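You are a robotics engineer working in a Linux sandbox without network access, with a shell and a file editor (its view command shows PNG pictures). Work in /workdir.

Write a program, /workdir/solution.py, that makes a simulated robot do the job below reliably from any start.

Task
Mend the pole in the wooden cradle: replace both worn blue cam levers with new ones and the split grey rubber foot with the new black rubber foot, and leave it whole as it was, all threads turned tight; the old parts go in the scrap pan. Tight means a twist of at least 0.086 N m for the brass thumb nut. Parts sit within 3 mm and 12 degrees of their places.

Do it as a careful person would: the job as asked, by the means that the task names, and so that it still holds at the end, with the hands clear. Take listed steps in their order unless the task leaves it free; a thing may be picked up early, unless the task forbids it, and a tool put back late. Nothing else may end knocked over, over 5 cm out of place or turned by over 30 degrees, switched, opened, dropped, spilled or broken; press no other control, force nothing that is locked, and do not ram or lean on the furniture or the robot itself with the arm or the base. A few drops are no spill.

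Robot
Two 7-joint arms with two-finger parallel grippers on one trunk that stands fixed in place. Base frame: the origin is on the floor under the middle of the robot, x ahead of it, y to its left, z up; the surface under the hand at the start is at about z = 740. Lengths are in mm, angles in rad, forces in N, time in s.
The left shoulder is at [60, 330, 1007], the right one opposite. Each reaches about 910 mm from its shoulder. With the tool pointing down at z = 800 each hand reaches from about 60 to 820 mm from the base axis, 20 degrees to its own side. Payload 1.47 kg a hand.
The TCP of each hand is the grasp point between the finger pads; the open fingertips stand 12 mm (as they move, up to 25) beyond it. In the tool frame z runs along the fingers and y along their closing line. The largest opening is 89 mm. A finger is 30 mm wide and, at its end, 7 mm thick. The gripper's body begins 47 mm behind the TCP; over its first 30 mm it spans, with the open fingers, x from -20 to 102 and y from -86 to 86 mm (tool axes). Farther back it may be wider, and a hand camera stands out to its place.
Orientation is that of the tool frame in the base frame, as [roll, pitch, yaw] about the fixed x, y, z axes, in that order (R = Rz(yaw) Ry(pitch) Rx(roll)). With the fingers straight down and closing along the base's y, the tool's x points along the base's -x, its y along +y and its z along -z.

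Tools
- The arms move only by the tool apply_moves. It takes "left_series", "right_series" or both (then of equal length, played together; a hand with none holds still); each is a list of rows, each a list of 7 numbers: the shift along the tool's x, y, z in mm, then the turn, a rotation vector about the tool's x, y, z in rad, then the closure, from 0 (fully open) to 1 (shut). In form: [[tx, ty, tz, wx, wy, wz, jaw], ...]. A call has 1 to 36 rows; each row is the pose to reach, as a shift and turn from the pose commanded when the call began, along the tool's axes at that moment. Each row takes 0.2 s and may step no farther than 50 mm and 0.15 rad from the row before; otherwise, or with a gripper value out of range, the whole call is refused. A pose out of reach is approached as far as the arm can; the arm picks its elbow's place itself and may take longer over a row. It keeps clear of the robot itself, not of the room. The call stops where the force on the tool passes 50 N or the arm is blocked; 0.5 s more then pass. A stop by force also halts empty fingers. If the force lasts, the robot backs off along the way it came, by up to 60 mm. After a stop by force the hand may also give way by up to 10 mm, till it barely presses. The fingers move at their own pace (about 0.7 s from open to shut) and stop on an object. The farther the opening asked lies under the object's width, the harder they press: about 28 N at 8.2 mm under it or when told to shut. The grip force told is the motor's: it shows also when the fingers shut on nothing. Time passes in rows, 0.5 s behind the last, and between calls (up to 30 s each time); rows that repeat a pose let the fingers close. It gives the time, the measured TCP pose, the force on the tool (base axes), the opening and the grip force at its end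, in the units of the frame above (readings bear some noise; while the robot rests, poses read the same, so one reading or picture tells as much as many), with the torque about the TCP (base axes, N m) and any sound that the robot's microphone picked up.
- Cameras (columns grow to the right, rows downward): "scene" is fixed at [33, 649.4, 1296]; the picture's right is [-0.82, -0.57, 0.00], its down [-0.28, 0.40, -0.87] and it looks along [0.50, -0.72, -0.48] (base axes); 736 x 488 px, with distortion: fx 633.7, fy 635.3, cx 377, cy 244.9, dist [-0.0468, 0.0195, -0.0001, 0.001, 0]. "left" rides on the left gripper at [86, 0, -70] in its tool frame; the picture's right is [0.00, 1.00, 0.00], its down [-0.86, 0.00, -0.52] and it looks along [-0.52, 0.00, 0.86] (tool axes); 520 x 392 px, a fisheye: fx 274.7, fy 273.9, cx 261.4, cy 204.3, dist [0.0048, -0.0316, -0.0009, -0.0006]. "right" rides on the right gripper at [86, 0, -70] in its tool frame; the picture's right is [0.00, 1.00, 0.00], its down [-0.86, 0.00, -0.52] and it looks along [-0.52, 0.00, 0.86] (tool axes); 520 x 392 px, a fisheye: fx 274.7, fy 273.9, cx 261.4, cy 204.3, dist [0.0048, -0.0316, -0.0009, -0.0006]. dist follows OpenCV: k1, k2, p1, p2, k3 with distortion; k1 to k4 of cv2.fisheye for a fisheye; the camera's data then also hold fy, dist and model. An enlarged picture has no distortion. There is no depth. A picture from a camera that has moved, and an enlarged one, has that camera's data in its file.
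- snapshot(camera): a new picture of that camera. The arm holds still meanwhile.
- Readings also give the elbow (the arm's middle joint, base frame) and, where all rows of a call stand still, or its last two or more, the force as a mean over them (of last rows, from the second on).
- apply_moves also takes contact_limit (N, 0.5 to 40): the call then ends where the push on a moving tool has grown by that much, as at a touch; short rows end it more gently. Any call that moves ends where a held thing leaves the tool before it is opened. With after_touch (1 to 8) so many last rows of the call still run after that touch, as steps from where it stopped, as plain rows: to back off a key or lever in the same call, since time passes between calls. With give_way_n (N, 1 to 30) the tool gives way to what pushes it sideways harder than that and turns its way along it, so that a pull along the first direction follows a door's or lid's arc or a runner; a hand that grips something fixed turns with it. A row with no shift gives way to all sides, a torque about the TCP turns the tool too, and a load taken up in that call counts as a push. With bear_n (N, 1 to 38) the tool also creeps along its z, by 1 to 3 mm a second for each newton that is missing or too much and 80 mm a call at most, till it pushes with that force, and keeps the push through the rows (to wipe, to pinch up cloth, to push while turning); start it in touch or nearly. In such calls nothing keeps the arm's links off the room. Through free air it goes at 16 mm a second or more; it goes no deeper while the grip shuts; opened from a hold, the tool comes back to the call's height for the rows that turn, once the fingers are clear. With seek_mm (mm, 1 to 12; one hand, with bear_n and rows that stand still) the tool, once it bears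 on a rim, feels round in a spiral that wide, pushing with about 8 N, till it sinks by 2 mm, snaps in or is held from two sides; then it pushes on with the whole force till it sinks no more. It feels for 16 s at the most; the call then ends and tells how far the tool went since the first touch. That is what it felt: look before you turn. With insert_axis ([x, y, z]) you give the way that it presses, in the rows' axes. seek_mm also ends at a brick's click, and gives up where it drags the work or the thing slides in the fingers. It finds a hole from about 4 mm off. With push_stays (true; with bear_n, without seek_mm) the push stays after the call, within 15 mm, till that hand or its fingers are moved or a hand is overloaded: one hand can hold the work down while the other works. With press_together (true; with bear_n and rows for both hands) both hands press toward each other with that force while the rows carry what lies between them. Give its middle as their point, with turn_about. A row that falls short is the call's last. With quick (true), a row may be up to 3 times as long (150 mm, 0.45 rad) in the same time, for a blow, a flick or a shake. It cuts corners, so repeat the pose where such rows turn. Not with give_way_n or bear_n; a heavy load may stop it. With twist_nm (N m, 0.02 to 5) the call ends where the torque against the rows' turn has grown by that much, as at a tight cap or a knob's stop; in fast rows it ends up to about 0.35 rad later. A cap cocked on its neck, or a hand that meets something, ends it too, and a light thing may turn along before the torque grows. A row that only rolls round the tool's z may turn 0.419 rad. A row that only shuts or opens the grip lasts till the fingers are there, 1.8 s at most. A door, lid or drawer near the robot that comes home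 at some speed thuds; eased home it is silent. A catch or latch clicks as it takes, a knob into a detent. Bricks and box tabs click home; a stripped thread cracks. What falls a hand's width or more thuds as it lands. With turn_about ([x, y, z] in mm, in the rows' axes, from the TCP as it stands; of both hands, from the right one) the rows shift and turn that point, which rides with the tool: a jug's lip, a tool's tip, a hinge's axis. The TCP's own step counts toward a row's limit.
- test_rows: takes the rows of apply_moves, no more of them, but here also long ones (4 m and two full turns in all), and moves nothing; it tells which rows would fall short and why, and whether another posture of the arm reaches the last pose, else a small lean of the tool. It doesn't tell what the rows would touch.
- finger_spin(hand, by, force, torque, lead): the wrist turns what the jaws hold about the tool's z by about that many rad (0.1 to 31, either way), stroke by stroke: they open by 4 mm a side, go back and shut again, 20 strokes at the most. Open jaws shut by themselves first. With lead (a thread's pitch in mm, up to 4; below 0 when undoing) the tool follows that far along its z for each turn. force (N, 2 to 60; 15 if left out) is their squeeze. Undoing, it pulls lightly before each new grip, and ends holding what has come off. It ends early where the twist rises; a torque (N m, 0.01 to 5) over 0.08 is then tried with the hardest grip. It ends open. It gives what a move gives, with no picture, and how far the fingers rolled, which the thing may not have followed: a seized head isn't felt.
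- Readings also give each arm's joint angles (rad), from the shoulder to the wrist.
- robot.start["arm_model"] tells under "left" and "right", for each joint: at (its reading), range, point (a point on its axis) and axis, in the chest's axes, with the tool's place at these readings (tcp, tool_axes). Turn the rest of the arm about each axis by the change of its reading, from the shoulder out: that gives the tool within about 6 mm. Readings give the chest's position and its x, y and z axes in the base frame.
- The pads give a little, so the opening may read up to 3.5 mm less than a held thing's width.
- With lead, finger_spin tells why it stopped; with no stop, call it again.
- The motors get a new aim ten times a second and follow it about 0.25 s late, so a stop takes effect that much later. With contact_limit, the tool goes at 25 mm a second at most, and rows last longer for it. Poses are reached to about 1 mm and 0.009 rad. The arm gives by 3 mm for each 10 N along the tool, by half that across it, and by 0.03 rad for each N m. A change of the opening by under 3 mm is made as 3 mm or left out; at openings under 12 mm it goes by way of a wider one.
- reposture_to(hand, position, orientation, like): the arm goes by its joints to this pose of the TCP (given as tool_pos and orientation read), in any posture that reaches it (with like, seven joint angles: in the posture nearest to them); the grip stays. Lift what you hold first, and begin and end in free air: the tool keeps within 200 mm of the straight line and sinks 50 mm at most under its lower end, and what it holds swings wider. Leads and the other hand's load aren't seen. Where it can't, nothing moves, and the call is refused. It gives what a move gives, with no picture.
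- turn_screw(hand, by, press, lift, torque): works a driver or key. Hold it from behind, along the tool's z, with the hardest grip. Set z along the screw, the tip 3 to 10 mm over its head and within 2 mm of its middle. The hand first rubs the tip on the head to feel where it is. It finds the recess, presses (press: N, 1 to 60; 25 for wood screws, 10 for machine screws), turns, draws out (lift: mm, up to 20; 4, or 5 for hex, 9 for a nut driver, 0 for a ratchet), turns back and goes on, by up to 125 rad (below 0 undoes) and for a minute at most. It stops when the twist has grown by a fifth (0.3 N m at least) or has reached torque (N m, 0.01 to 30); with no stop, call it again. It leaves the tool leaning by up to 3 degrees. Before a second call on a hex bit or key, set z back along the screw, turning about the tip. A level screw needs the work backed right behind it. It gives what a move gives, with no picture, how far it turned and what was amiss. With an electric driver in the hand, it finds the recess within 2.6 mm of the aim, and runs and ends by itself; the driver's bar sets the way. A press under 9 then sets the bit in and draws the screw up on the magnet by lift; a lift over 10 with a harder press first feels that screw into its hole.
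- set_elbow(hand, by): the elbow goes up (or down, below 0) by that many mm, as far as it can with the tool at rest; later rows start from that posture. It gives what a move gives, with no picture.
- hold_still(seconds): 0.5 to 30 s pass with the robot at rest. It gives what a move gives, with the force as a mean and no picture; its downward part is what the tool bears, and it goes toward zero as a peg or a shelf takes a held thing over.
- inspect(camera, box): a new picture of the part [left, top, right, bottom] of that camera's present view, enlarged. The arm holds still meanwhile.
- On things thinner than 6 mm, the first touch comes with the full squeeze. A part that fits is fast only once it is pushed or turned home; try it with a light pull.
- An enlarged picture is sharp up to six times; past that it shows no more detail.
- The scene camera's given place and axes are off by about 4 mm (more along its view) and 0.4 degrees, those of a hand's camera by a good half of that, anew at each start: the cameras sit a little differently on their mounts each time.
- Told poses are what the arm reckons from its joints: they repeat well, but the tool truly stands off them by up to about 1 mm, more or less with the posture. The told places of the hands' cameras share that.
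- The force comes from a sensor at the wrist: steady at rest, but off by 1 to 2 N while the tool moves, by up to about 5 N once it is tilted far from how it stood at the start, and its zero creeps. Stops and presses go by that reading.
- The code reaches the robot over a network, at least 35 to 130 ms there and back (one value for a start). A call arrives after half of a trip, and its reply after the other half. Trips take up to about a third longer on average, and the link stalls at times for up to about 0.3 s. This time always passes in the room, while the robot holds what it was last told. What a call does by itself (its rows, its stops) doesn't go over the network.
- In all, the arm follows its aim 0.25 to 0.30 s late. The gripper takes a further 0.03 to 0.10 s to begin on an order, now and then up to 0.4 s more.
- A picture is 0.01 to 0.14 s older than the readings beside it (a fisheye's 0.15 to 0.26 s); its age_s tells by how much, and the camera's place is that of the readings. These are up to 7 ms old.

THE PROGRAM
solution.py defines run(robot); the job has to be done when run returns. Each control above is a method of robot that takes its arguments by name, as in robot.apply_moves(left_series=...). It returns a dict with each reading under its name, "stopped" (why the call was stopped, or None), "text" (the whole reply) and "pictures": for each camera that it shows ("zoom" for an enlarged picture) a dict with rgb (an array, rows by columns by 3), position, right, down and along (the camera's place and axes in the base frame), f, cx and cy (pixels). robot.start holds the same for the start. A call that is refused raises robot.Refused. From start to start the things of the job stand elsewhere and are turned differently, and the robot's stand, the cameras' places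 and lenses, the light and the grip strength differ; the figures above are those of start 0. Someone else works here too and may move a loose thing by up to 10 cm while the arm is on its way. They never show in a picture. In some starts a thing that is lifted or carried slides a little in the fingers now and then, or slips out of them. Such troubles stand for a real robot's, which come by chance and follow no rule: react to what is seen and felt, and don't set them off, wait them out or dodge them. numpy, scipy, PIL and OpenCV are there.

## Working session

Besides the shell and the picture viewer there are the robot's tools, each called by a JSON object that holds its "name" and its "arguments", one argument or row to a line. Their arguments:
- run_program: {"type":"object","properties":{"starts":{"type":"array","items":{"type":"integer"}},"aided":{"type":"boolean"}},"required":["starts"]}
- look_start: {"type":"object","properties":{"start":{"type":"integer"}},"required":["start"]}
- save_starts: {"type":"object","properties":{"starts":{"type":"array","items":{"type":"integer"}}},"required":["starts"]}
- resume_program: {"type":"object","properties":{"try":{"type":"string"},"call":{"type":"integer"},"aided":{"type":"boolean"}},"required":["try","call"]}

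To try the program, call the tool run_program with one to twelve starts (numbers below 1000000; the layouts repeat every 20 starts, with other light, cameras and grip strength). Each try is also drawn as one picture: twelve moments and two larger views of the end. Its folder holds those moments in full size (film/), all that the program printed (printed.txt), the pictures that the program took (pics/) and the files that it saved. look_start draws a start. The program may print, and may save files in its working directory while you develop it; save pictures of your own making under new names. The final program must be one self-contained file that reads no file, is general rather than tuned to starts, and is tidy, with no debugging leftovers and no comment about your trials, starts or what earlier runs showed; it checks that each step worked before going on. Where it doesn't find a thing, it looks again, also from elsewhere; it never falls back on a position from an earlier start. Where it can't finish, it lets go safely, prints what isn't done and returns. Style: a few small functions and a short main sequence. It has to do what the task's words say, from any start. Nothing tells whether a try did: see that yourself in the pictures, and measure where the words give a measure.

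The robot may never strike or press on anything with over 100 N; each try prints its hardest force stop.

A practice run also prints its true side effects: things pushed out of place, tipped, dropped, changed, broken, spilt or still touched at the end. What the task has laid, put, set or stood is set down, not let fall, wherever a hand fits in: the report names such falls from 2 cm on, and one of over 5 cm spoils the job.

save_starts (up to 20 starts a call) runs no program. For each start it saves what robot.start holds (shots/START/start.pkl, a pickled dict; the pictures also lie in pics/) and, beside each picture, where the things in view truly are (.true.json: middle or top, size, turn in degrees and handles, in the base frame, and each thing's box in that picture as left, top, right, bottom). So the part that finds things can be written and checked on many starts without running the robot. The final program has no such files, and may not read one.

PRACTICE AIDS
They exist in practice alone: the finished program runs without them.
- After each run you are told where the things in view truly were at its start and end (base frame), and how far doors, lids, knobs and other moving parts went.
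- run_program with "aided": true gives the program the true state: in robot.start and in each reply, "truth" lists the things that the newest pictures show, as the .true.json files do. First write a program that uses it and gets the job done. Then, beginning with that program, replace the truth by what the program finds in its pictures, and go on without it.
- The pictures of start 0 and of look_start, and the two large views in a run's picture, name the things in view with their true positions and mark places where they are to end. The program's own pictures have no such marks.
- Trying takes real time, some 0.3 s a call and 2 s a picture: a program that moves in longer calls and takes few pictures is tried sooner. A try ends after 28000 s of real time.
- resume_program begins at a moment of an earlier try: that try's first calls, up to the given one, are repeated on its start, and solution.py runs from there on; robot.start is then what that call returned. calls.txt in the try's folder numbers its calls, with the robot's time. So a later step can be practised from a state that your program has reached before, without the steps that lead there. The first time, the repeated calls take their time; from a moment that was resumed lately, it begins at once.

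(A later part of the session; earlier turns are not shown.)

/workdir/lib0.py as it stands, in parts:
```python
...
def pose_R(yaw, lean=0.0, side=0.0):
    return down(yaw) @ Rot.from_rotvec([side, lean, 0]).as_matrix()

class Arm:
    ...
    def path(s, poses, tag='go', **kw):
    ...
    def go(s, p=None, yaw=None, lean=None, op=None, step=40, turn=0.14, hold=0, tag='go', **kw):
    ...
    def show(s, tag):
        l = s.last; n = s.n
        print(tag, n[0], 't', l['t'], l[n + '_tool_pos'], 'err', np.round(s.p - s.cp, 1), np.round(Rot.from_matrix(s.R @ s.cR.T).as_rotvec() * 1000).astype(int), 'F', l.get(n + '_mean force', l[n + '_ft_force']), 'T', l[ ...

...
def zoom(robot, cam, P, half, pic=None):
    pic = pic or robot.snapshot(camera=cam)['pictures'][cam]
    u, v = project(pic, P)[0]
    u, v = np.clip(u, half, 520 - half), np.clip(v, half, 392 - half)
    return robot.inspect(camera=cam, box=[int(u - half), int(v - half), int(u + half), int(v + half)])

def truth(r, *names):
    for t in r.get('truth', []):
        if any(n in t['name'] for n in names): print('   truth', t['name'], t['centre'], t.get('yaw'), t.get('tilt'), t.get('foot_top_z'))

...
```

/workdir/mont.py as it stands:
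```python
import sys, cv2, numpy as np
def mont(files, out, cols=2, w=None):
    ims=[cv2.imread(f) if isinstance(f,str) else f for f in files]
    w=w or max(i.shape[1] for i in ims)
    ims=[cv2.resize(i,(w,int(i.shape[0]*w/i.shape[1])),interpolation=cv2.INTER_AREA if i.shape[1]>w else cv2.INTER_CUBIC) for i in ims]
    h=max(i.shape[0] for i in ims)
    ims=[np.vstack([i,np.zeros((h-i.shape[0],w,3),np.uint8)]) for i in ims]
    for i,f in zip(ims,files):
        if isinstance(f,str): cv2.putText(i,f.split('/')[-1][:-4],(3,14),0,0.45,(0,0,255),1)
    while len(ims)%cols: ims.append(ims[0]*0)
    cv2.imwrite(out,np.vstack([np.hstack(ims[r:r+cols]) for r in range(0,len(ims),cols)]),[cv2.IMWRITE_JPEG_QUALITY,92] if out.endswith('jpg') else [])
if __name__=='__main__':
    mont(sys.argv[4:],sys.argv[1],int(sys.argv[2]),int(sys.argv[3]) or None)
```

```bash
cd /workdir; grep -E "^go r|foot" runs/007_start0/printed.txt | cut -c1-150 | sed 's/j7[^o]*op/op/' | head -66; P=runs/007_start0/pics; F=($(ls $P/*zoom.png)); echo ${#F[@]}; python3 mont.py tmp/a.jpg 4 400 ${F[@]} $(ls runs/006_start0/pics/*zoom.png | head -1)
```

```text
go r t 6.0 [508.7, -185.0, 899.6] err [ 0.7 -1.  -0.4] [ 2  0 -5] F [-0.1, -0.5, -0.4] T [0.05, -0.01, 0.0] op 45.2 0.2  
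go r t 16.5 [508.0, -184.7, 804.8] err [ 0.  -0.7 -0.2] [ 2  0 -2] F [-0.1, 0.2, -0.1] T [-0.03, -0.02, 0.01] op 45.2 0.1  
go r t 17.9 [507.9, -184.7, 804.9] err [-0.1 -0.7 -0.1] [ 2  0 -2] F [-0.05, 0.09, -0.01] T [-0.03, -0.02, 0.0] op 22.6 28.7  
go r t 19.8 [507.8, -186.3, 804.8] err [-0.2  1.2 -0.2] [ 3 -2 -2] F [-0.04, 3.12, -0.26] T [0.03, -0.02, -0.03] op 22.6 27.6  
   truth split grey rubber foot [508.0, -185.0, 787.0] -170.0 90 [775.0, 798.0]
go r t 21.7 [507.5, -186.8, 804.9] err [-0.5  4.2 -0.1] [ 5  1 -2] F [-0.3, 7.13, -0.35] T [0.05, 0.0, -0.12] op 22.6 28.3  
go r t 23.5 [507.5, -186.9, 805.1] err [-0.5  7.6  0.1] [10 -2  0] F [0.4, 12.18, -0.39] T [0.17, -0.01, -0.22] op 22.6 27.7  
go r t 25.2 [507.8, -198.5, 805.4] err [-0.2 -0.5  0.4] [ 2  0 -2] F [0.41, 2.07, -0.02] T [0.0, 0.05, 0.01] op 22.6 28.3  ['heard: pop']
   truth split grey rubber foot [508.0, -197.0, 787.0] 101.0 89 [775.0, 799.0]
go r t 27.1 [507.7, -202.3, 805.3] err [-0.3 -0.8  0.3] [ 2  0 -2] F [0.14, -0.17, -0.25] T [0.03, 0.02, 0.0] op 22.6 27.9  
go r t 28.8 [507.9, -205.1, 805.0] err [-0.1 -0.1  0. ] [ 2 -2 -2] F [0.28, 0.07, 0.01] T [0.0, 0.05, 0.0] op 22.6 27.7  
go r t 30.6 [507.8, -209.2, 804.8] err [-0.2 -0.7 -0.2] [ 2 -2 -2] F [0.13, 0.05, -0.23] T [-0.01, 0.02, 0.0] op 22.6 27.9  
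   truth split grey rubber foot [508.0, -208.0, 787.0] 102.0 89 [775.0, 799.0]
go r t 32.4 [507.4, -212.5, 804.7] err [-0.6 -0.5 -0.3] [ 2 -2 -2] F [-0.28, -0.07, -0.3] T [0.01, -0.02, 0.0] op 22.6 28.5  
go r t 34.2 [508.1, -215.4, 804.4] err [ 0.1  0.1 -0.6] [ 2 -2 -2] F [-0.06, -0.1, -0.01] T [0.03, 0.0, 0.0] op 22.6 27.8  
go r t 35.9 [507.8, -219.3, 804.6] err [-0.2 -0.3 -0.4] [ 2 -2 -2] F [0.19, -0.12, 0.01] T [0.02, 0.03, 0.0] op 22.6 27.8  
   truth split grey rubber foot [508.0, -218.0, 786.0] 102.0 89 [775.0, 798.0]
go r t 37.0 [507.0, -219.9, 864.8] err [-1.  -0.9 -0.2] [ 3  0 -2] F [0.2, 0.0, -0.2] T [0.0, 0.03, 0.0] op 22.6 28.1  
   truth split grey rubber foot [508.0, -219.0, 847.0] 100.0 89 [835.0, 859.0]
go r t 38.6 [489.4, -390.4, 865.5] err [-0.6 -0.4  0.5] [ 3 -2 -2] F [0.0, 0.0, -0.5] T [-0.01, 0.01, 0.0] op 22.6 27.7  
go r t 39.7 [489.2, -390.7, 809.9] err [-0.8 -0.7 -0.1] [ 2 -2 -4] F [-0.1, -0.1, 0.0] T [-0.01, -0.01, 0.0] op 22.6 28.0  
go r t 42.8 [489.8, -390.2, 788.5] err [-0.2 -0.2  0. ] [ 2 -2 -2] F [-0.4, 0.1, 0.7] T [0.02, -0.03, 0.0] op 22.6 28.2 stopped in row 13 (r
go r t 44.2 [489.8, -390.2, 788.5] err [-0.2 -0.2  0. ] [ 2 -2 -2] F [-0.11, -0.24, -0.01] T [0.04, -0.02, 0.0] op 40.6 0.1  
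go r t 45.3 [489.2, -390.3, 879.6] err [-0.8 -0.3 -0.4] [-2 -2  0] F [0.0, 0.1, -0.2] T [-0.02, -0.01, -0.01] op 40.6 0.1  
go r t 47.0 [508.4, -230.1, 859.2] err [ 0.4 -0.1 -0.8] [-5  1 -2] F [-0.2, 0.2, 0.1] T [-0.03, -0.03, 0.0] op 40.6 0.1  
go r t 50.0 [507.7, -180.4, 829.3] err [-0.3 -0.4 -0.7] [-2  2 -1] F [0.0, -0.2, -0.2] T [0.02, 0.01, 0.01] op 40.6 0.0  
go r t 53.1 [507.7, -180.0, 880.0] err [-0.3  0.   0. ] [ 2  2 -3] F [0.1, -0.4, -0.6] T [0.07, 0.02, 0.0] op 40.6 0.0  
go r t 54.3 [407.5, -159.8, 860.0] err [-0.5  0.2  0. ] [ 0 -4  0] F [-0.2, -0.3, -0.1] T [0.04, -0.01, 0.0] op 40.6 0.0  
go r t 55.4 [408.1, -95.8, 829.3] err [ 0.1 -0.8 -0.7] [-2  2 -2] F [-0.2, -0.4, -0.1] T [0.04, -0.03, 0.0] op 40.6 0.2  
go r t 58.5 [408.4, -95.7, 784.8] err [ 0.4 -0.7 -0.2] [0 0 0] F [-0.1, -0.4, -0.2] T [0.05, -0.01, 0.0] op 40.6 0.1  
go r t 60.1 [408.4, -95.3, 785.3] err [ 0.4 -0.3  0.3] [0 0 0] F [-0.45, -0.64, 1.79] T [0.07, 0.03, 0.0] op 16.4 27.7  
go r t 61.8 [407.9, -95.2, 839.1] err [-0.1 -0.2 -0.9] [0 0 0] F [-0.1, -0.4, -0.2] T [0.07, -0.01, -0.01] op 16.4 28.0  
go r t 63.4 [507.9, -230.0, 839.2] err [-0.1  0.  -0.8] [2 1 0] F [-0.4, -0.2, -0.3] T [0.04, -0.05, 0.0] op 16.4 27.6  
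   truth black rubber foot [508.0, -225.0, 821.0] 67.0 90 [809.0, 832.0]
go r t 65.9 [507.7, -230.8, 804.3] err [-0.3 -0.8 -0.7] [ 0 -2  0] F [-0.17, -0.24, -0.27] T [0.04, -0.04, 0.0] op 16.4 28.1  
   truth black rubber foot [508.0, -225.0, 786.0] 72.0 90 [774.0, 797.0]
go r t 67.8 [508.2, -227.0, 804.6] err [ 0.2 -0.2 -0.4] [ 0 -2  0] F [-0.36, -0.22, -0.18] T [0.03, -0.05, 0.01] op 16.4 27.9  
   truth black rubber foot [508.0, -221.0, 786.0] 70.0 90 [774.0, 797.0]
go r t 69.6 [507.8, -224.4, 804.3] err [-0.2 -0.8 -0.7] [ 0 -2  0] F [-0.24, -0.56, -0.46] T [0.08, -0.03, 0.0] op 16.4 28.0  
go r t 71.4 [507.9, -220.8, 804.4] err [-0.1 -0.4 -0.6] [ 0 -2  0] F [-0.2, -0.53, -0.42] T [0.08, -0.04, 0.01] op 22.2 28.1  
go r t 73.1 [507.3, -217.7, 804.2] err [-0.7 -0.5 -0.8] [0 1 0] F [-0.15, -0.66, -0.16] T [0.08, -0.01, 0.0] op 22.6 27.7  
   truth black rubber foot [508.0, -212.0, 785.0] 73.0 90 [774.0, 797.0]
go r t 75.0 [507.9, -214.4, 804.4] err [-0.1 -0.4 -0.6] [ 0 -2  0] F [0.17, -0.5, -0.37] T [0.07, 0.02, 0.0] op 22.6 27.9  
go r t 76.7 [508.1, -211.2, 804.6] err [ 0.1 -0.4 -0.4] [ 0 -2  0] F [-0.27, -0.34, -0.28] T [0.05, -0.05, 0.0] op 22.6 27.9  
go r t 78.5 [507.5, -208.3, 804.5] err [-0.5 -0.7 -0.5] [0 1 0] F [-0.09, -0.52, -0.2] T [0.07, -0.01, 0.0] op 22.6 27.6  
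   truth black rubber foot [508.0, -203.0, 786.0] 72.0 90 [774.0, 797.0]
go r t 80.3 [508.0, -204.8, 804.3] err [ 0.  -0.4 -0.7] [ 0 -2  0] F [-0.08, -0.63, -0.43] T [0.09, 0.01, 0.0] op 22.6 28.5  
go r t 82.1 [507.1, -201.9, 804.4] err [-0.9 -0.7 -0.6] [0 1 0] F [0.12, -0.47, -0.3] T [0.07, 0.02, 0.0] op 22.6 27.7  
go r t 83.8 [507.8, -198.0, 804.4] err [-0.2  0.  -0.6] [ 0 -2  0] F [0.15, -0.62, -0.13] T [0.1, 0.02, 0.01] op 22.6 28.0  
   truth black rubber foot [508.0, -192.0, 786.0] 70.0 90 [774.0, 797.0]
go r t 85.7 [507.9, -195.7, 804.5] err [-0.1 -0.9 -0.5] [0 1 0] F [-0.18, -0.47, -0.26] T [0.06, -0.02, 0.01] op 22.6 28.4  
go r t 87.5 [508.0, -192.0, 805.4] err [ 0.  -0.4  0.4] [ 0 -2  0] F [-0.67, -0.38, 1.59] T [0.06, -0.03, 0.0] op 22.6 28.3  
go r t 89.2 [508.1, -189.8, 805.1] err [ 0.1 -1.4  0.1] [-2 -2 -2] F [-0.68, -2.91, 1.9] T [0.04, -0.03, 0.01] op 22.6 28.2  
   truth black rubber foot [508.0, -184.0, 786.0] 42.0 90 [775.0, 798.0]
go r t 91.0 [507.9, -189.5, 805.2] err [-0.1 -4.3  0.2] [-5 -2 -3] F [-0.25, -7.32, 1.88] T [-0.02, -0.04, 0.01] op 22.6 28.2  
   truth black rubber foot [508.0, -184.0, 786.0] -79.0 90 [775.0, 798.0]
go r t 92.9 [508.1, -189.3, 805.1] err [ 0.1 -7.3  0.1] [-9  1 -8] F [-0.86, -11.41, 2.04] T [-0.09, -0.03, 0.02] op 22.6 27.7  
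   truth black rubber foot [508.0, -184.0, 786.0] -98.0 90 [775.0, 798.0]
go r t 94.7 [508.2, -189.2, 805.1] err [  0.2 -10.4   0.1] [-14  -1 -12] F [-0.3, -15.27, 2.46] T [-0.18, -0.02, 0.0] op 22.6 28.0  
   truth black rubber foot [508.0, -184.0, 786.0] -91.0 89 [775.0, 798.0]
go r t 97.2 [508.1, -190.0, 805.3] err [  0.1 -11.2   0.3] [-14  -1 -12] F [-0.2, -0.78, -0.11] T [0.07, -0.01, 0.0] op 39.4 0.0  
go r t 98.1 [507.8, -178.7, 864.4] err [-0.2  0.1 -0.6] [-1 -4 -2] F [0.0, -0.2, -0.4] T [0.03, 0.0, 0.02] op 39.4 0.0  
go r t 101.4 [508.0, -230.5, 860.0] err [ 0.  -0.5  0. ] [ 0 -2 -2] F [0.0, -0.4, 0.0] T [0.06, 0.01, 0.0] op 39.4 0.2  
   truth black rubber foot [508.0, -185.0, 786.0] 0.0 90 [775.0, 798.0]
10
```

View /workdir/tmp/a.jpg

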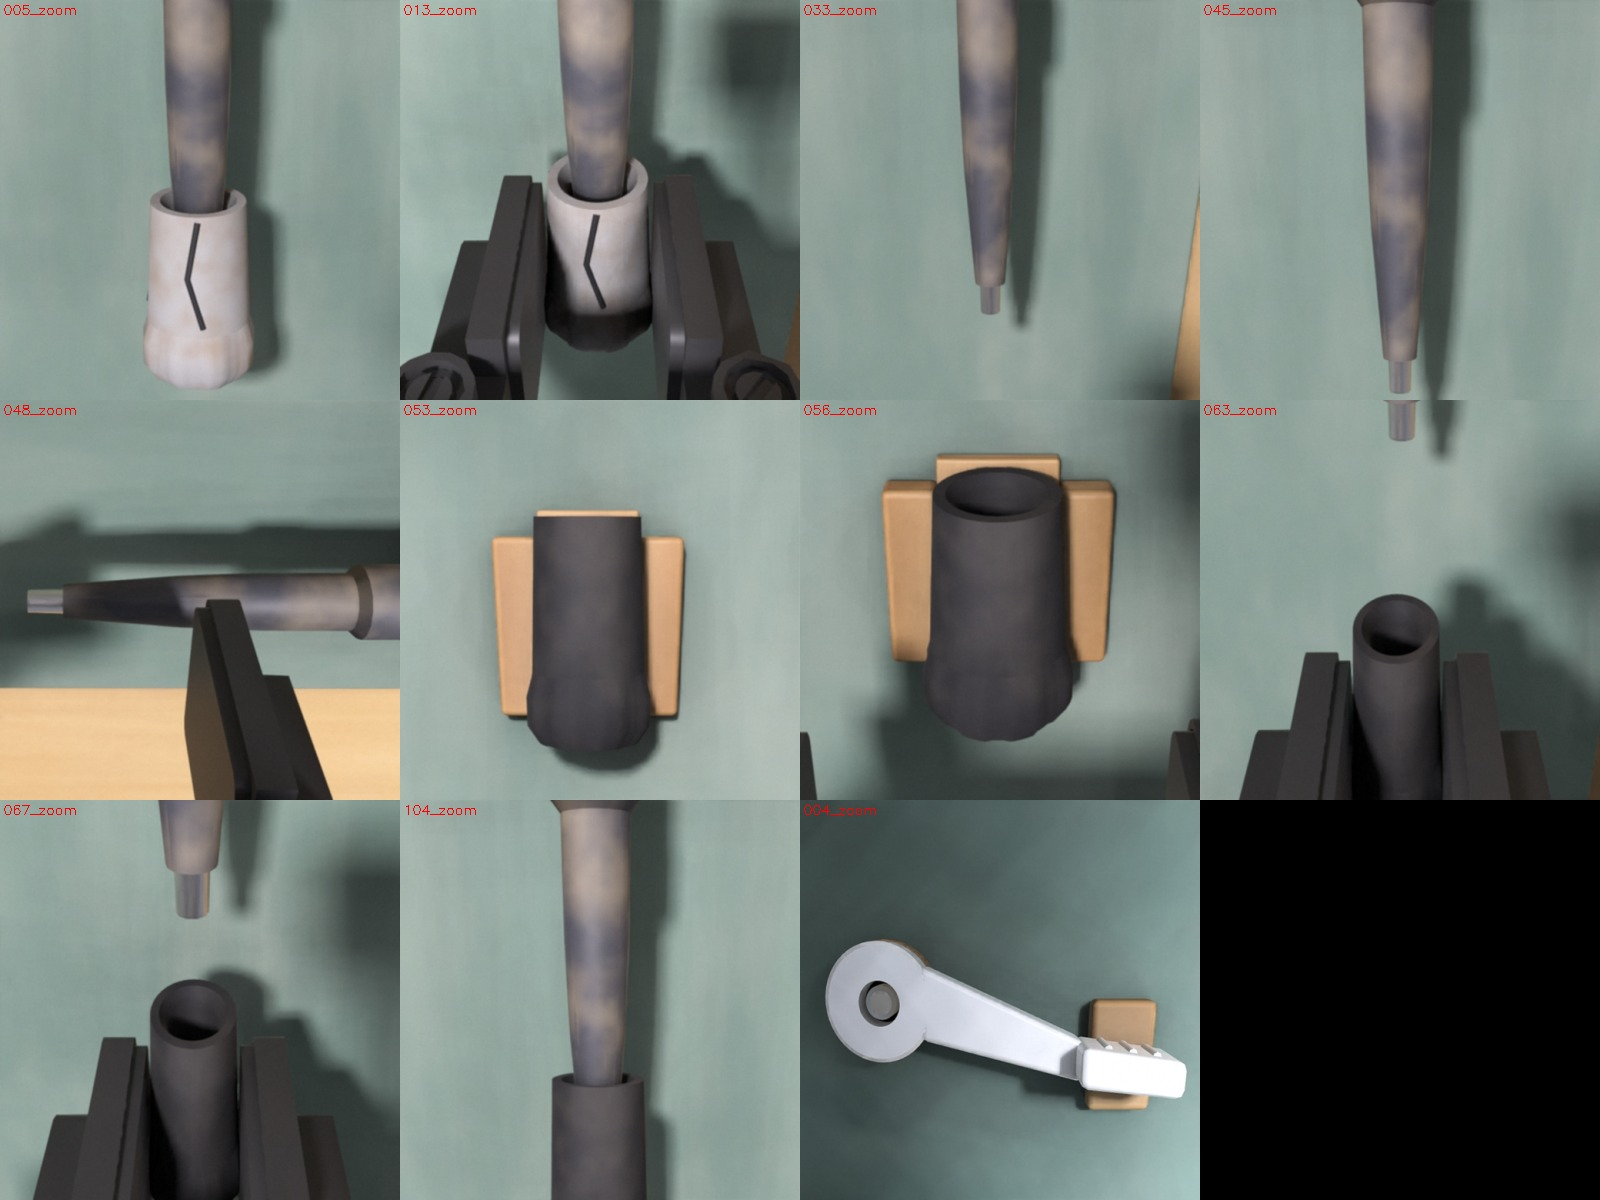

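```bash
cd /workdir; tail -14 runs/007_start0/calls.txt; cat lib0.py > solution.py; cat >> solution.py <<'EOF'

def run(robot):
    L, R = Arm(robot, 'left'), Arm(robot, 'right')
    R.cp = np.array([508, -178.8, 805.]); R.cR = pose_R(-np.pi / 2); R.yaw = -np.pi / 2
    for k in range(9):
        r = R.go(R.cp + [0, 3.2, 0], step=1, hold=2)
        L.last = R.last; L.show('   L')
        print([x for x in r['text'].split('\n') if not x.startswith(('left_', 'right_', 'chest', 't:'))], [k for k in r if not k.startswith(('left', 'right'))])
        truth(robot.snapshot(camera='right'), 'black', 'nut')
        if R.last['right_mean force'][1] < -38 or R.last['stopped']: break
    R.go([508, -189, 805], step=2, hold=2)
    for k in range(4):
        R.go(R.cp + [0, -1.5, 0], step=1, hold=2)
        truth(robot.snapshot(camera='right'), 'black', 'nut')
EOF
```

```text
74 89.3 s snapshot
75 91.0 s apply_moves
76 91.1 s snapshot
77 92.9 s apply_moves
78 92.9 s snapshot
79 94.7 s apply_moves
80 94.7 s snapshot
81 97.2 s apply_moves
82 98.1 s apply_moves
83 99.5 s apply_moves
84 100.5 s apply_moves
85 101.4 s apply_moves
86 101.5 s snapshot
87 101.5 s inspect
```

{"name": "resume_program", "arguments": {
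  "try": "007_start0",
  "call": 80,
  "aided": true
}}

```text
start 0: the program ran to its end; ended at 122 s after 27 calls; force stops 0; side effects: hire pole is still touched; pole foot is still touched; picture: runs/008_start0/film.png
truly, at the start (base frame, mm): white cam lever middle [410.0, 228.0, 770.0], turned -90.0 degrees; white cam lever middle [410.0, 128.0, 770.0], turned -90.0 degrees; brass thumb nut middle [486.0, 20.0, 805.0], turned -90.0 degrees; brass thumb nut middle [486.0, -55.0, 805.0], turned -90.0 degrees; black rubber foot middle [408.0, -90.0, 767.0], turned -90.0 degrees; worn blue cam lever middle [488.0, 38.0, 799.0], turned -90.0 degrees; worn blue cam lever middle [488.0, -37.0, 799.0], turned -90.0 degrees; split grey rubber foot middle [508.0, -184.0, 787.0], turned 180.0 degrees; scrap pan middle [507.0, -390.0, 773.0], turned 86.0 degrees; teal hire pole middle [500.0, 135.0, 793.0], turned -90.0 degrees; pole service board middle [458.0, 40.0, 769.0], turned -90.0 degrees
truly, at the end (base frame, mm): white cam lever middle [410.0, 233.0, 770.0], turned -90.0 degrees; white cam lever middle [410.0, 133.0, 770.0], turned -90.0 degrees; brass thumb nut middle [487.0, 24.0, 805.0], turned -90.0 degrees; brass thumb nut middle [487.0, -51.0, 805.0], turned -90.0 degrees; black rubber foot middle [508.0, -180.0, 788.0], turned -152.0 degrees; worn blue cam lever middle [489.0, 43.0, 799.0], turned -90.0 degrees; worn blue cam lever middle [489.0, -32.0, 799.0], turned -90.0 degrees; split grey rubber foot middle [488.0, -383.0, 769.0], turned 161.0 degrees; scrap pan middle [508.0, -385.0, 773.0], turned 86.0 degrees; teal hire pole middle [501.0, 139.0, 793.0], turned -90.0 degrees; pole service board middle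 [458.0, 46.0, 769.0], turned -90.0 degrees; pole leaflet middle [794.0, 89.0, 873.0], turned -93.0 degrees
 about the tool's z of: [5.061, -1.745]"] ['stopped', 'text', 't', 'chest position', 'chest axes', 'truth', 'pictures']
   truth brass thumb nut [488.0, 29.0, 805.0] -90.0 0 [799.0, 811.0]
   truth brass thumb nut [488.0, -46.0, 805.0] -90.0 0 [799.0, 811.0]
   truth black rubber foot [510.0, -175.0, 787.0] 149.0 90 [775.0, 798.0]
go r t 111.1 [510.0, -178.5, 804.9] err [  2.  -28.5  -0.1] [-38   4 -33] F [-1.89, -39.49, 7.26] T [-0.76, 0.03, 0.03] j7 -1.499 op 22.6 27.7  
   L l t 111.1 [508.6, 164.1, 805.5] err [0.6 8.1 0.7] [11  2  5] F [-1.54, 15.16, 3.65] T [0.27, 0.04, -0.15] j7 -1.276 op 17.9 28.2  
["right joints allow a turn about the tool's z of: [5.061, -1.745]"] ['stopped', 'text', 't', 'chest position', 'chest axes', 'truth', 'pictures']
   truth brass thumb nut [488.0, 30.0, 805.0] -90.0 0 [799.0, 811.0]
   truth brass thumb nut [488.0, -45.0, 805.0] -90.0 0 [799.0, 811.0]
   truth black rubber foot [510.0, -174.0, 787.0] 152.0 90 [775.0, 798.0]
go r t 116.3 [508.9, -182.6, 805.9] err [0.9 6.4 0.9] [ 7 -6  0] F [3.72, 7.78, -0.2] T [0.14, -0.04, -0.27] j7 -1.588 op 22.6 28.5  
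go r t 117.7 [508.5, -183.0, 806.0] err [0.5 7.5 1. ] [ 9 -6  0] F [2.79, 8.97, -0.04] T [0.15, -0.05, -0.28] j7 -1.59 op 22.6 27.8  
   truth brass thumb nut [487.0, 26.0, 805.0] -90.0 0 [799.0, 811.0]
   truth brass thumb nut [487.0, -49.0, 805.0] -90.0 0 [799.0, 811.0]
   truth black rubber foot [509.0, -178.0, 787.0] -155.0 90 [776.0, 799.0]
go r t 119.1 [508.1, -184.9, 806.2] err [0.1 7.1 1.2] [ 9 -6  0] F [2.17, 8.88, 0.7] T [0.19, -0.09, -0.27] j7 -1.593 op 22.6 27.9  
   truth brass thumb nut [487.0, 25.0, 805.0] -90.0 0 [799.0, 811.0]
   truth brass thumb nut [487.0, -50.0, 805.0] -90.0 0 [799.0, 811.0]
   truth black rubber foot [508.0, -180.0, 788.0] -141.0 90 [776.0, 799.0]
go r t 120.5 [508.1, -185.0, 806.2] err [0.1 8.5 1.2] [11 -6  1] F [0.85, 10.16, 2.38] T [0.19, -0.05, -0.3] j7 -1.595 op 22.6 28.1  
   truth brass thumb nut [487.0, 25.0, 805.0] -90.0 0 [799.0, 811.0]
   truth brass thumb nut [487.0, -50.0, 805.0] -90.0 0 [799.0, 811.0]
   truth black rubber foot [508.0, -180.0, 788.0] -152.0 90 [776.0, 799.0]
go r t 121.9 [508.1, -185.1, 806.1] err [0.1 9.9 1.1] [12 -6  3] F [1.61, 12.11, 1.75] T [0.24, -0.05, -0.27] j7 -1.599 op 22.6 28.1  
   truth brass thumb nut [487.0, 24.0, 805.0] -90.0 0 [799.0, 811.0]
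   truth brass thumb nut [487.0, -51.0, 805.0] -90.0 0 [799.0, 811.0]
   truth black rubber foot [508.0, -180.0, 788.0] -152.0 90 [776.0, 799.0]
```

```bash
cd /workdir; cat runs/008_start0/printed.txt | cut -c1-190 | grep -v "\-5[345].0, 805" | head -40
```

```text
go r t 96.5 [508.4, -188.1, 805.4] err [  0.4 -12.5   0.4] [-16   4  -9] F [-3.06, -18.85, 6.36] T [-0.22, 0.05, 0.16] j7 -1.562 op 22.6 27.7  ['heard: snap']
   L l t 96.5 [508.1, 156.0, 804.8] err [0.1 0.  0. ] [0 0 0] F [0.39, 3.22, 0.43] T [0.09, 0.01, -0.1] j7 -1.276 op 17.9 27.8  ['heard: snap']
["right joints allow a turn about the tool's z of: [5.061, -1.745]", 'heard: snap'] ['stopped', 'text', 't', 'chest position', 'chest axes', 'heard', 'truth', 'pictures']
   truth brass thumb nut [487.0, 21.0, 805.0] -90.0 0 [799.0, 811.0]
   truth black rubber foot [509.0, -183.0, 787.0] -179.0 90 [775.0, 798.0]
go r t 98.3 [508.5, -187.9, 805.3] err [  0.5 -15.5   0.3] [-21   2 -13] F [-2.11, -22.88, 6.66] T [-0.33, 0.04, 0.19] j7 -1.555 op 22.6 27.9  
   L l t 98.3 [508.1, 156.0, 804.9] err [0.1 0.  0.1] [-1  0  0] F [0.37, 3.29, 0.45] T [-0.41, 0.0, -0.11] j7 -1.276 op 17.9 27.8  
["right joints allow a turn about the tool's z of: [5.061, -1.745]"] ['stopped', 'text', 't', 'chest position', 'chest axes', 'truth', 'pictures']
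   truth brass thumb nut [487.0, 21.0, 805.0] -90.0 0 [799.0, 811.0]
   truth black rubber foot [509.0, -183.0, 787.0] 179.0 90 [775.0, 798.0]
go r t 100.1 [509.0, -187.4, 805.5] err [  1.  -18.2   0.5] [-25   4 -16] F [-3.72, -26.12, 8.11] T [-0.4, 0.04, 0.16] j7 -1.548 op 22.6 28.1  
   L l t 100.1 [508.2, 156.4, 804.9] err [0.2 0.4 0.1] [0 0 0] F [0.39, 3.9, 0.55] T [0.5, -0.02, 0.1] j7 -1.278 op 17.9 28.0  
["right joints allow a turn about the tool's z of: [5.061, -1.745]"] ['stopped', 'text', 't', 'chest position', 'chest axes', 'truth', 'pictures']
   truth brass thumb nut [487.0, 22.0, 805.0] -90.0 0 [799.0, 811.0]
   truth black rubber foot [509.0, -182.0, 787.0] 175.0 90 [775.0, 798.0]
go r t 102.0 [509.1, -186.2, 805.3] err [  1.1 -20.2   0.3] [-26   4 -19] F [-3.32, -28.77, 8.48] T [-0.46, 0.02, 0.14] j7 -1.539 op 22.6 27.4  
   L l t 102.0 [508.2, 157.4, 805.0] err [0.2 1.4 0.2] [2 0 2] F [0.18, 5.24, 0.55] T [0.14, 0.02, -0.01] j7 -1.276 op 17.9 28.7  
["right joints allow a turn about the tool's z of: [5.061, -1.745]"] ['stopped', 'text', 't', 'chest position', 'chest axes', 'truth', 'pictures']
   truth brass thumb nut [487.0, 23.0, 805.0] -90.0 0 [799.0, 811.0]
   truth brass thumb nut [487.0, -52.0, 805.0] -90.0 0 [799.0, 811.0]
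   truth black rubber foot [509.0, -181.0, 787.0] 172.0 90 [775.0, 798.0]
go r t 103.8 [509.2, -184.4, 805.2] err [  1.2 -21.6   0.2] [-30   2 -23] F [-1.63, -31.22, 8.04] T [-0.51, 0.03, 0.12] j7 -1.529 op 22.6 27.7  
   L l t 103.8 [508.4, 158.9, 805.2] err [0.4 2.9 0.4] [2 0 2] F [-0.43, 7.82, 1.41] T [0.23, 0.0, -0.04] j7 -1.278 op 17.9 27.7  
["right joints allow a turn about the tool's z of: [5.061, -1.745]"] ['stopped', 'text', 't', 'chest position', 'chest axes', 'truth', 'pictures']
   truth brass thumb nut [487.0, 24.0, 805.0] -90.0 0 [799.0, 811.0]
   truth brass thumb nut [487.0, -51.0, 805.0] -90.0 0 [799.0, 811.0]
   truth black rubber foot [509.0, -180.0, 787.0] 162.0 90 [775.0, 798.0]
go r t 105.6 [509.5, -183.5, 805.1] err [  1.5 -23.9   0.1] [-31   2 -26] F [-1.1, -33.7, 8.31] T [-0.58, 0.01, 0.08] j7 -1.522 op 22.6 27.8  
   L l t 105.6 [508.3, 159.8, 805.2] err [0.3 3.8 0.4] [5 0 4] F [-0.74, 9.1, 1.9] T [0.15, 0.0, -0.08] j7 -1.276 op 17.9 27.9  
["right joints allow a turn about the tool's z of: [5.061, -1.745]"] ['stopped', 'text', 't', 'chest position', 'chest axes', 'truth', 'pictures']
   truth brass thumb nut [487.0, 25.0, 805.0] -90.0 0 [799.0, 811.0]
   truth brass thumb nut [487.0, -50.0, 805.0] -90.0 0 [799.0, 811.0]
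   truth black rubber foot [509.0, -179.0, 787.0] 159.0 90 [775.0, 798.0]
go r t 107.4 [509.7, -181.4, 805.1] err [  1.7 -25.    0.1] [-33   2 -28] F [-0.84, -34.62, 6.47] T [-0.62, -0.04, 0.07] j7 -1.517 op 22.6 28.2  
   L l t 107.4 [508.3, 161.8, 805.4] err [0.3 5.8 0.6] [7 2 4] F [-1.22, 11.85, 2.87] T [0.38, 0.0, 0.04] j7 -1.274 op 17.9 27.9  
["right joints allow a turn about the tool's z of: [5.061, -1.745]"] ['stopped', 'text', 't', 'chest position', 'chest axes', 'truth', 'pictures']
   truth brass thumb nut [487.0, 27.0, 805.0] -90.0 0 [799.0, 811.0]
   truth brass thumb nut [488.0, -48.0, 805.0] -90.0 0 [799.0, 811.0]
   truth black rubber foot [510.0, -177.0, 787.0] 153.0 90 [775.0, 798.0]
go r t 109.3 [510.1, -179.3, 805.0] err [  2.1 -26.1   0. ] [-35   2 -30] F [0.07, -35.9, 5.92] T [-0.69, -0.02, 0.07] j7 -1.508 op 22.6 27.9  
```

```bash
cd /workdir; cat >> lib0.py <<'EOF'

def stroke(A, xy, z, y0, y1, rate=0.4, op=26, **kw):
    poses = []
    n = int(np.ceil(abs(A.yaw - y0) / 0.4))
    for k in range(1, n + 1): poses.append(([*xy, A.cp[2]], A.yaw + (y0 - A.yaw) * k / n, 0, op))
    poses += [([*xy, z], y0, 0, op)] * 2 + [([*xy, z], y0, 0, 0)] * 2
    A.path(poses, 'back')
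    z1 = z + 0.8 * (y1 - y0) / 2 / np.pi
    A.go([*xy, z1], y1, turn=rate, hold=2, tag='turn', **kw)
    r = A.last
    A.go(op=op, tag='open')
    return z1, r
EOF
cat lib0.py > solution.py; cat >> solution.py <<'EOF'

def run(robot):
    L, R = Arm(robot, 'left'), Arm(robot, 'right')
    Q = np.pi / 2
    R.go([420, -300, 950], -3 * Q, op=45)
    for y, park in [(20, 20), (-55, -25)]:
        L.go([486, y, 870], 0.3, op=26)
        L.go([486, y, 828.3], step=10, hold=1)
        z = 828.3
        for k in range(18):
            z, r = stroke(L, [486, y], z, 0.3, 2.8)
            z = min(z, 833.3)
        L.go(yaw=Q, turn=0.4, hold=1)
        L.go(op=0)
        L.go([486, y, 845], step=2, hold=2)
        truth(zoom(robot, 'left', [486, y, 815], 50), 'nut', 'blue')
        L.go([410, park, 860])
        L.go([410, park, 790])
        L.go([410, park, 770], step=1.5, contact_limit=2)
        L.go(op=30, hold=1)
        L.go([410, park, 860])
    R.go([508, -190, 880])
    R.go([508, -190, 806], step=8, contact_limit=4)
    R.go(op=0, hold=2)
    for y, park in [(20, 20), (-55, -25)]:
        L.go([495, y + 37, 870], Q, op=24)
        truth(zoom(robot, 'left', [490, y + 18, 800], 50), 'blue')
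        L.go([495, y + 37, 830])
        L.go([495, y + 37, 820], step=2, contact_limit=2)
        L.go(L.cp + [0, 0, 0.8], op=24)
        L.go(op=0, hold=2)
        for k in range(5):
            L.go(L.cp + [0, 0, 4], step=1.5, hold=2)
            truth(robot.snapshot(camera='left'), 'blue')
        L.go(L.cp + [0, 0, 30])
        L.go([450, y + 37, 870])
        L.go([450, y * 1.5 + 120, 870])
        L.go([450, y * 1.5 + 120, 805])
        L.go(L.cp + [0, 0, -30], step=1.5, contact_limit=2)
        L.go(op=24, hold=1)
        L.go(L.cp + [0, 0, 80])
    R.go(op=45, hold=1)
    R.go(R.cp + [0, 0, 80])
    R.go([420, -300, 950])
    truth(robot.snapshot(camera='left'), 'blue', 'nut')
    for y, src in [(20, 210), (-55, 110)]:
        L.go([417.5, src + 37, 850], Q, op=24)
        zoom(robot, 'left', [410, src + 18, 770], 50)
        L.go([417.5, src + 37, 795.3], step=10, hold=1)
        L.go(op=0, hold=2)
        L.go(L.cp + [0, 0, 14], step=2, hold=2)
        L.go(L.cp + [0, 0, 50], hold=2)
        truth(zoom(robot, 'left', L.cp + [-9, -30, -25], 60), 'white')
        L.go([495.5, y + 37, 860], hold=2)
        truth(zoom(robot, 'left', [486, y, 815], 60), 'white', 'nut')
        L.go([495.5, y + 37, 844], hold=2)
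        L.go([495.5, y + 37, 820], step=1, contact_limit=1.5)
        truth(zoom(robot, 'left', [486, y + 10, 800], 70), 'white')
        L.go(op=14, hold=2)
        L.go(L.cp + [0, 0, 40], hold=2)
        truth(zoom(robot, 'left', [486, y + 10, 800], 70), 'white')
    truth(robot.snapshot(camera='left'), 'blue', 'nut')
EOF
```

```text
(no output)
```

{"name": "run_program", "arguments": {
  "starts": [0],
  "aided": true
}}

```text
start 0: the program ran to its end; ended at 358 s after 230 calls; force stops 0; side effects: none; picture: runs/009_start0/film.png
truly, at the start (base frame, mm): white cam lever middle [410.0, 228.0, 770.0], turned -90.0 degrees; white cam lever middle [410.0, 128.0, 770.0], turned -90.0 degrees; brass thumb nut middle [486.0, 20.0, 805.0], turned -90.0 degrees; brass thumb nut middle [486.0, -55.0, 805.0], turned -90.0 degrees; black rubber foot middle [408.0, -90.0, 767.0], turned -90.0 degrees; worn blue cam lever middle [488.0, 38.0, 799.0], turned -90.0 degrees; worn blue cam lever middle [488.0, -37.0, 799.0], turned -90.0 degrees; split grey rubber foot middle [508.0, -184.0, 787.0], turned 180.0 degrees; scrap pan middle [507.0, -390.0, 773.0], turned 86.0 degrees; teal hire pole middle [500.0, 135.0, 793.0], turned -90.0 degrees; pole service board middle [458.0, 40.0, 769.0], turned -90.0 degrees
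truly, at the end (base frame, mm): white cam lever middle [456.0, 43.0, 770.0], turned -166.0 degrees; white cam lever middle [493.0, -34.0, 792.0], turned -75.0 degrees; brass thumb nut middle [411.0, 20.0, 761.0], turned -26.0 degrees; brass thumb nut middle [410.0, -26.0, 761.0], turned -27.0 degrees; black rubber foot middle [408.0, -90.0, 767.0], turned -90.0 degrees; worn blue cam lever middle [446.0, 132.0, 764.0], turned -83.0 degrees; worn blue cam lever middle [441.0, 17.0, 764.0], turned -71.0 degrees; split grey rubber foot middle [508.0, -184.0, 787.0], turned 177.0 degrees; scrap pan middle [507.0, -390.0, 773.0], turned 86.0 degrees; pole service board middle [458.0, 40.0, 769.0], turned -90.0 degrees; teal hire pole middle [501.0, 135.0, 793.0], turned -90.0 degrees; pole leaflet middle [794.0, 89.0, 873.0], turned -93.0 degrees; green hiking shorts middle [529.0, -642.0, 773.0], its own corners (two of the hem, then the upper outer ends) [[482.0, -632.0, 741.0], [487.0, -749.0, 741.0], [596.0, -764.0, 745.0], [622.0, -615.0, 743.0]], the middle of its top edge [551.0, -719.0, 741.0], 19% lying open
 [456.0, 43.0, 770.0] -166.0 90 [745.0, 795.0]
   truth white cam lever [410.0, 128.0, 770.0] -90.0 0 [761.0, 779.0]
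go l t 343.4 [417.4, 146.8, 849.7] err [-0.1 -0.2 -0.3] [-2 -2  0] F [0.0, -0.1, -0.1] T [0.03, -0.01, -0.01] j7 -1.066 op 24.2 0.1  
go l t 345.5 [417.8, 147.2, 794.6] err [ 0.3  0.2 -0.7] [ 1 -1  2] F [-0.6, 0.0, -0.1] T [0.01, -0.1, 0.0] j7 -1.182 op 24.2 0.1  
go l t 347.0 [414.9, 147.7, 794.9] err [-2.6  0.7 -0.4] [ 4  9 -7] F [-4.33, 1.14, 2.18] T [0.01, 0.06, -0.25] j7 -1.187 op 5.5 26.8  
go l t 349.4 [417.6, 147.0, 808.8] err [ 0.1  0.  -0.5] [2 1 2] F [-0.47, 0.07, -0.31] T [0.02, -0.08, -0.01] j7 -1.145 op 5.5 26.7  
go l t 350.8 [417.5, 147.4, 859.0] err [ 0.   0.4 -0.3] [2 1 2] F [-0.56, -0.05, 0.02] T [0.03, -0.06, -0.02] j7 -1.056 op 5.5 26.5  
   truth white cam lever [456.0, 43.0, 770.0] -166.0 90 [745.0, 795.0]
   truth white cam lever [413.0, 128.0, 835.0] -84.0 1 [825.0, 844.0]
go l t 352.9 [495.2, -17.8, 859.7] err [-0.3  0.2 -0.3] [2 1 0] F [-0.27, -0.38, -0.18] T [0.04, -0.1, 0.0] j7 -1.056 op 5.5 26.4  
   truth white cam lever [456.0, 43.0, 770.0] -166.0 90 [745.0, 795.0]
   truth white cam lever [491.0, -37.0, 835.0] -84.0 1 [826.0, 844.0]
   truth brass thumb nut [411.0, 20.0, 761.0] -26.0 0 [755.0, 767.0]
   truth brass thumb nut [410.0, -26.0, 761.0] -27.0 0 [755.0, 767.0]
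go l t 354.2 [495.4, -17.9, 844.1] err [-0.1  0.1  0.1] [2 1 0] F [-0.32, 0.17, -0.6] T [0.05, -0.1, 0.0] j7 -1.063 op 5.5 26.1  
go l t 355.5 [495.5, -18.2, 842.6] err [ 0.  -0.2  0. ] [2 1 0] F [-0.6, 0.2, 0.2] T [0.0, -0.09, -0.01] j7 -1.065 op 5.5 26.7 stopped in row 4 (left hand): the force on the tool changed by as much 
   truth white cam lever [456.0, 43.0, 770.0] -166.0 90 [745.0, 795.0]
   truth white cam lever [491.0, -38.0, 818.0] -84.0 1 [809.0, 827.0]
go l t 357.0 [495.6, -18.2, 842.6] err [ 0.1 -0.2  0. ] [2 1 0] F [-0.43, 0.08, 0.02] T [0.02, -0.08, 0.0] j7 -1.065 op 14.0 0.0  
go l t 358.1 [495.8, -17.7, 882.5] err [ 0.3  0.3 -0.1] [0 1 2] F [-0.87, 0.22, 0.35] T [0.03, -0.08, -0.01] j7 -1.038 op 14.0 0.2  
   truth white cam lever [456.0, 43.0, 770.0] -166.0 90 [745.0, 795.0]
   truth white cam lever [493.0, -34.0, 792.0] -75.0 90 [774.0, 811.0]
   truth brass thumb nut [411.0, 20.0, 761.0] -26.0 0 [755.0, 767.0]
   truth brass thumb nut [410.0, -26.0, 761.0] -27.0 0 [755.0, 767.0]
   truth worn blue cam lever [446.0, 132.0, 764.0] -83.0 0 [755.0, 773.0]
   truth worn blue cam lever [441.0, 17.0, 764.0] -71.0 0 [755.0, 773.0]
```

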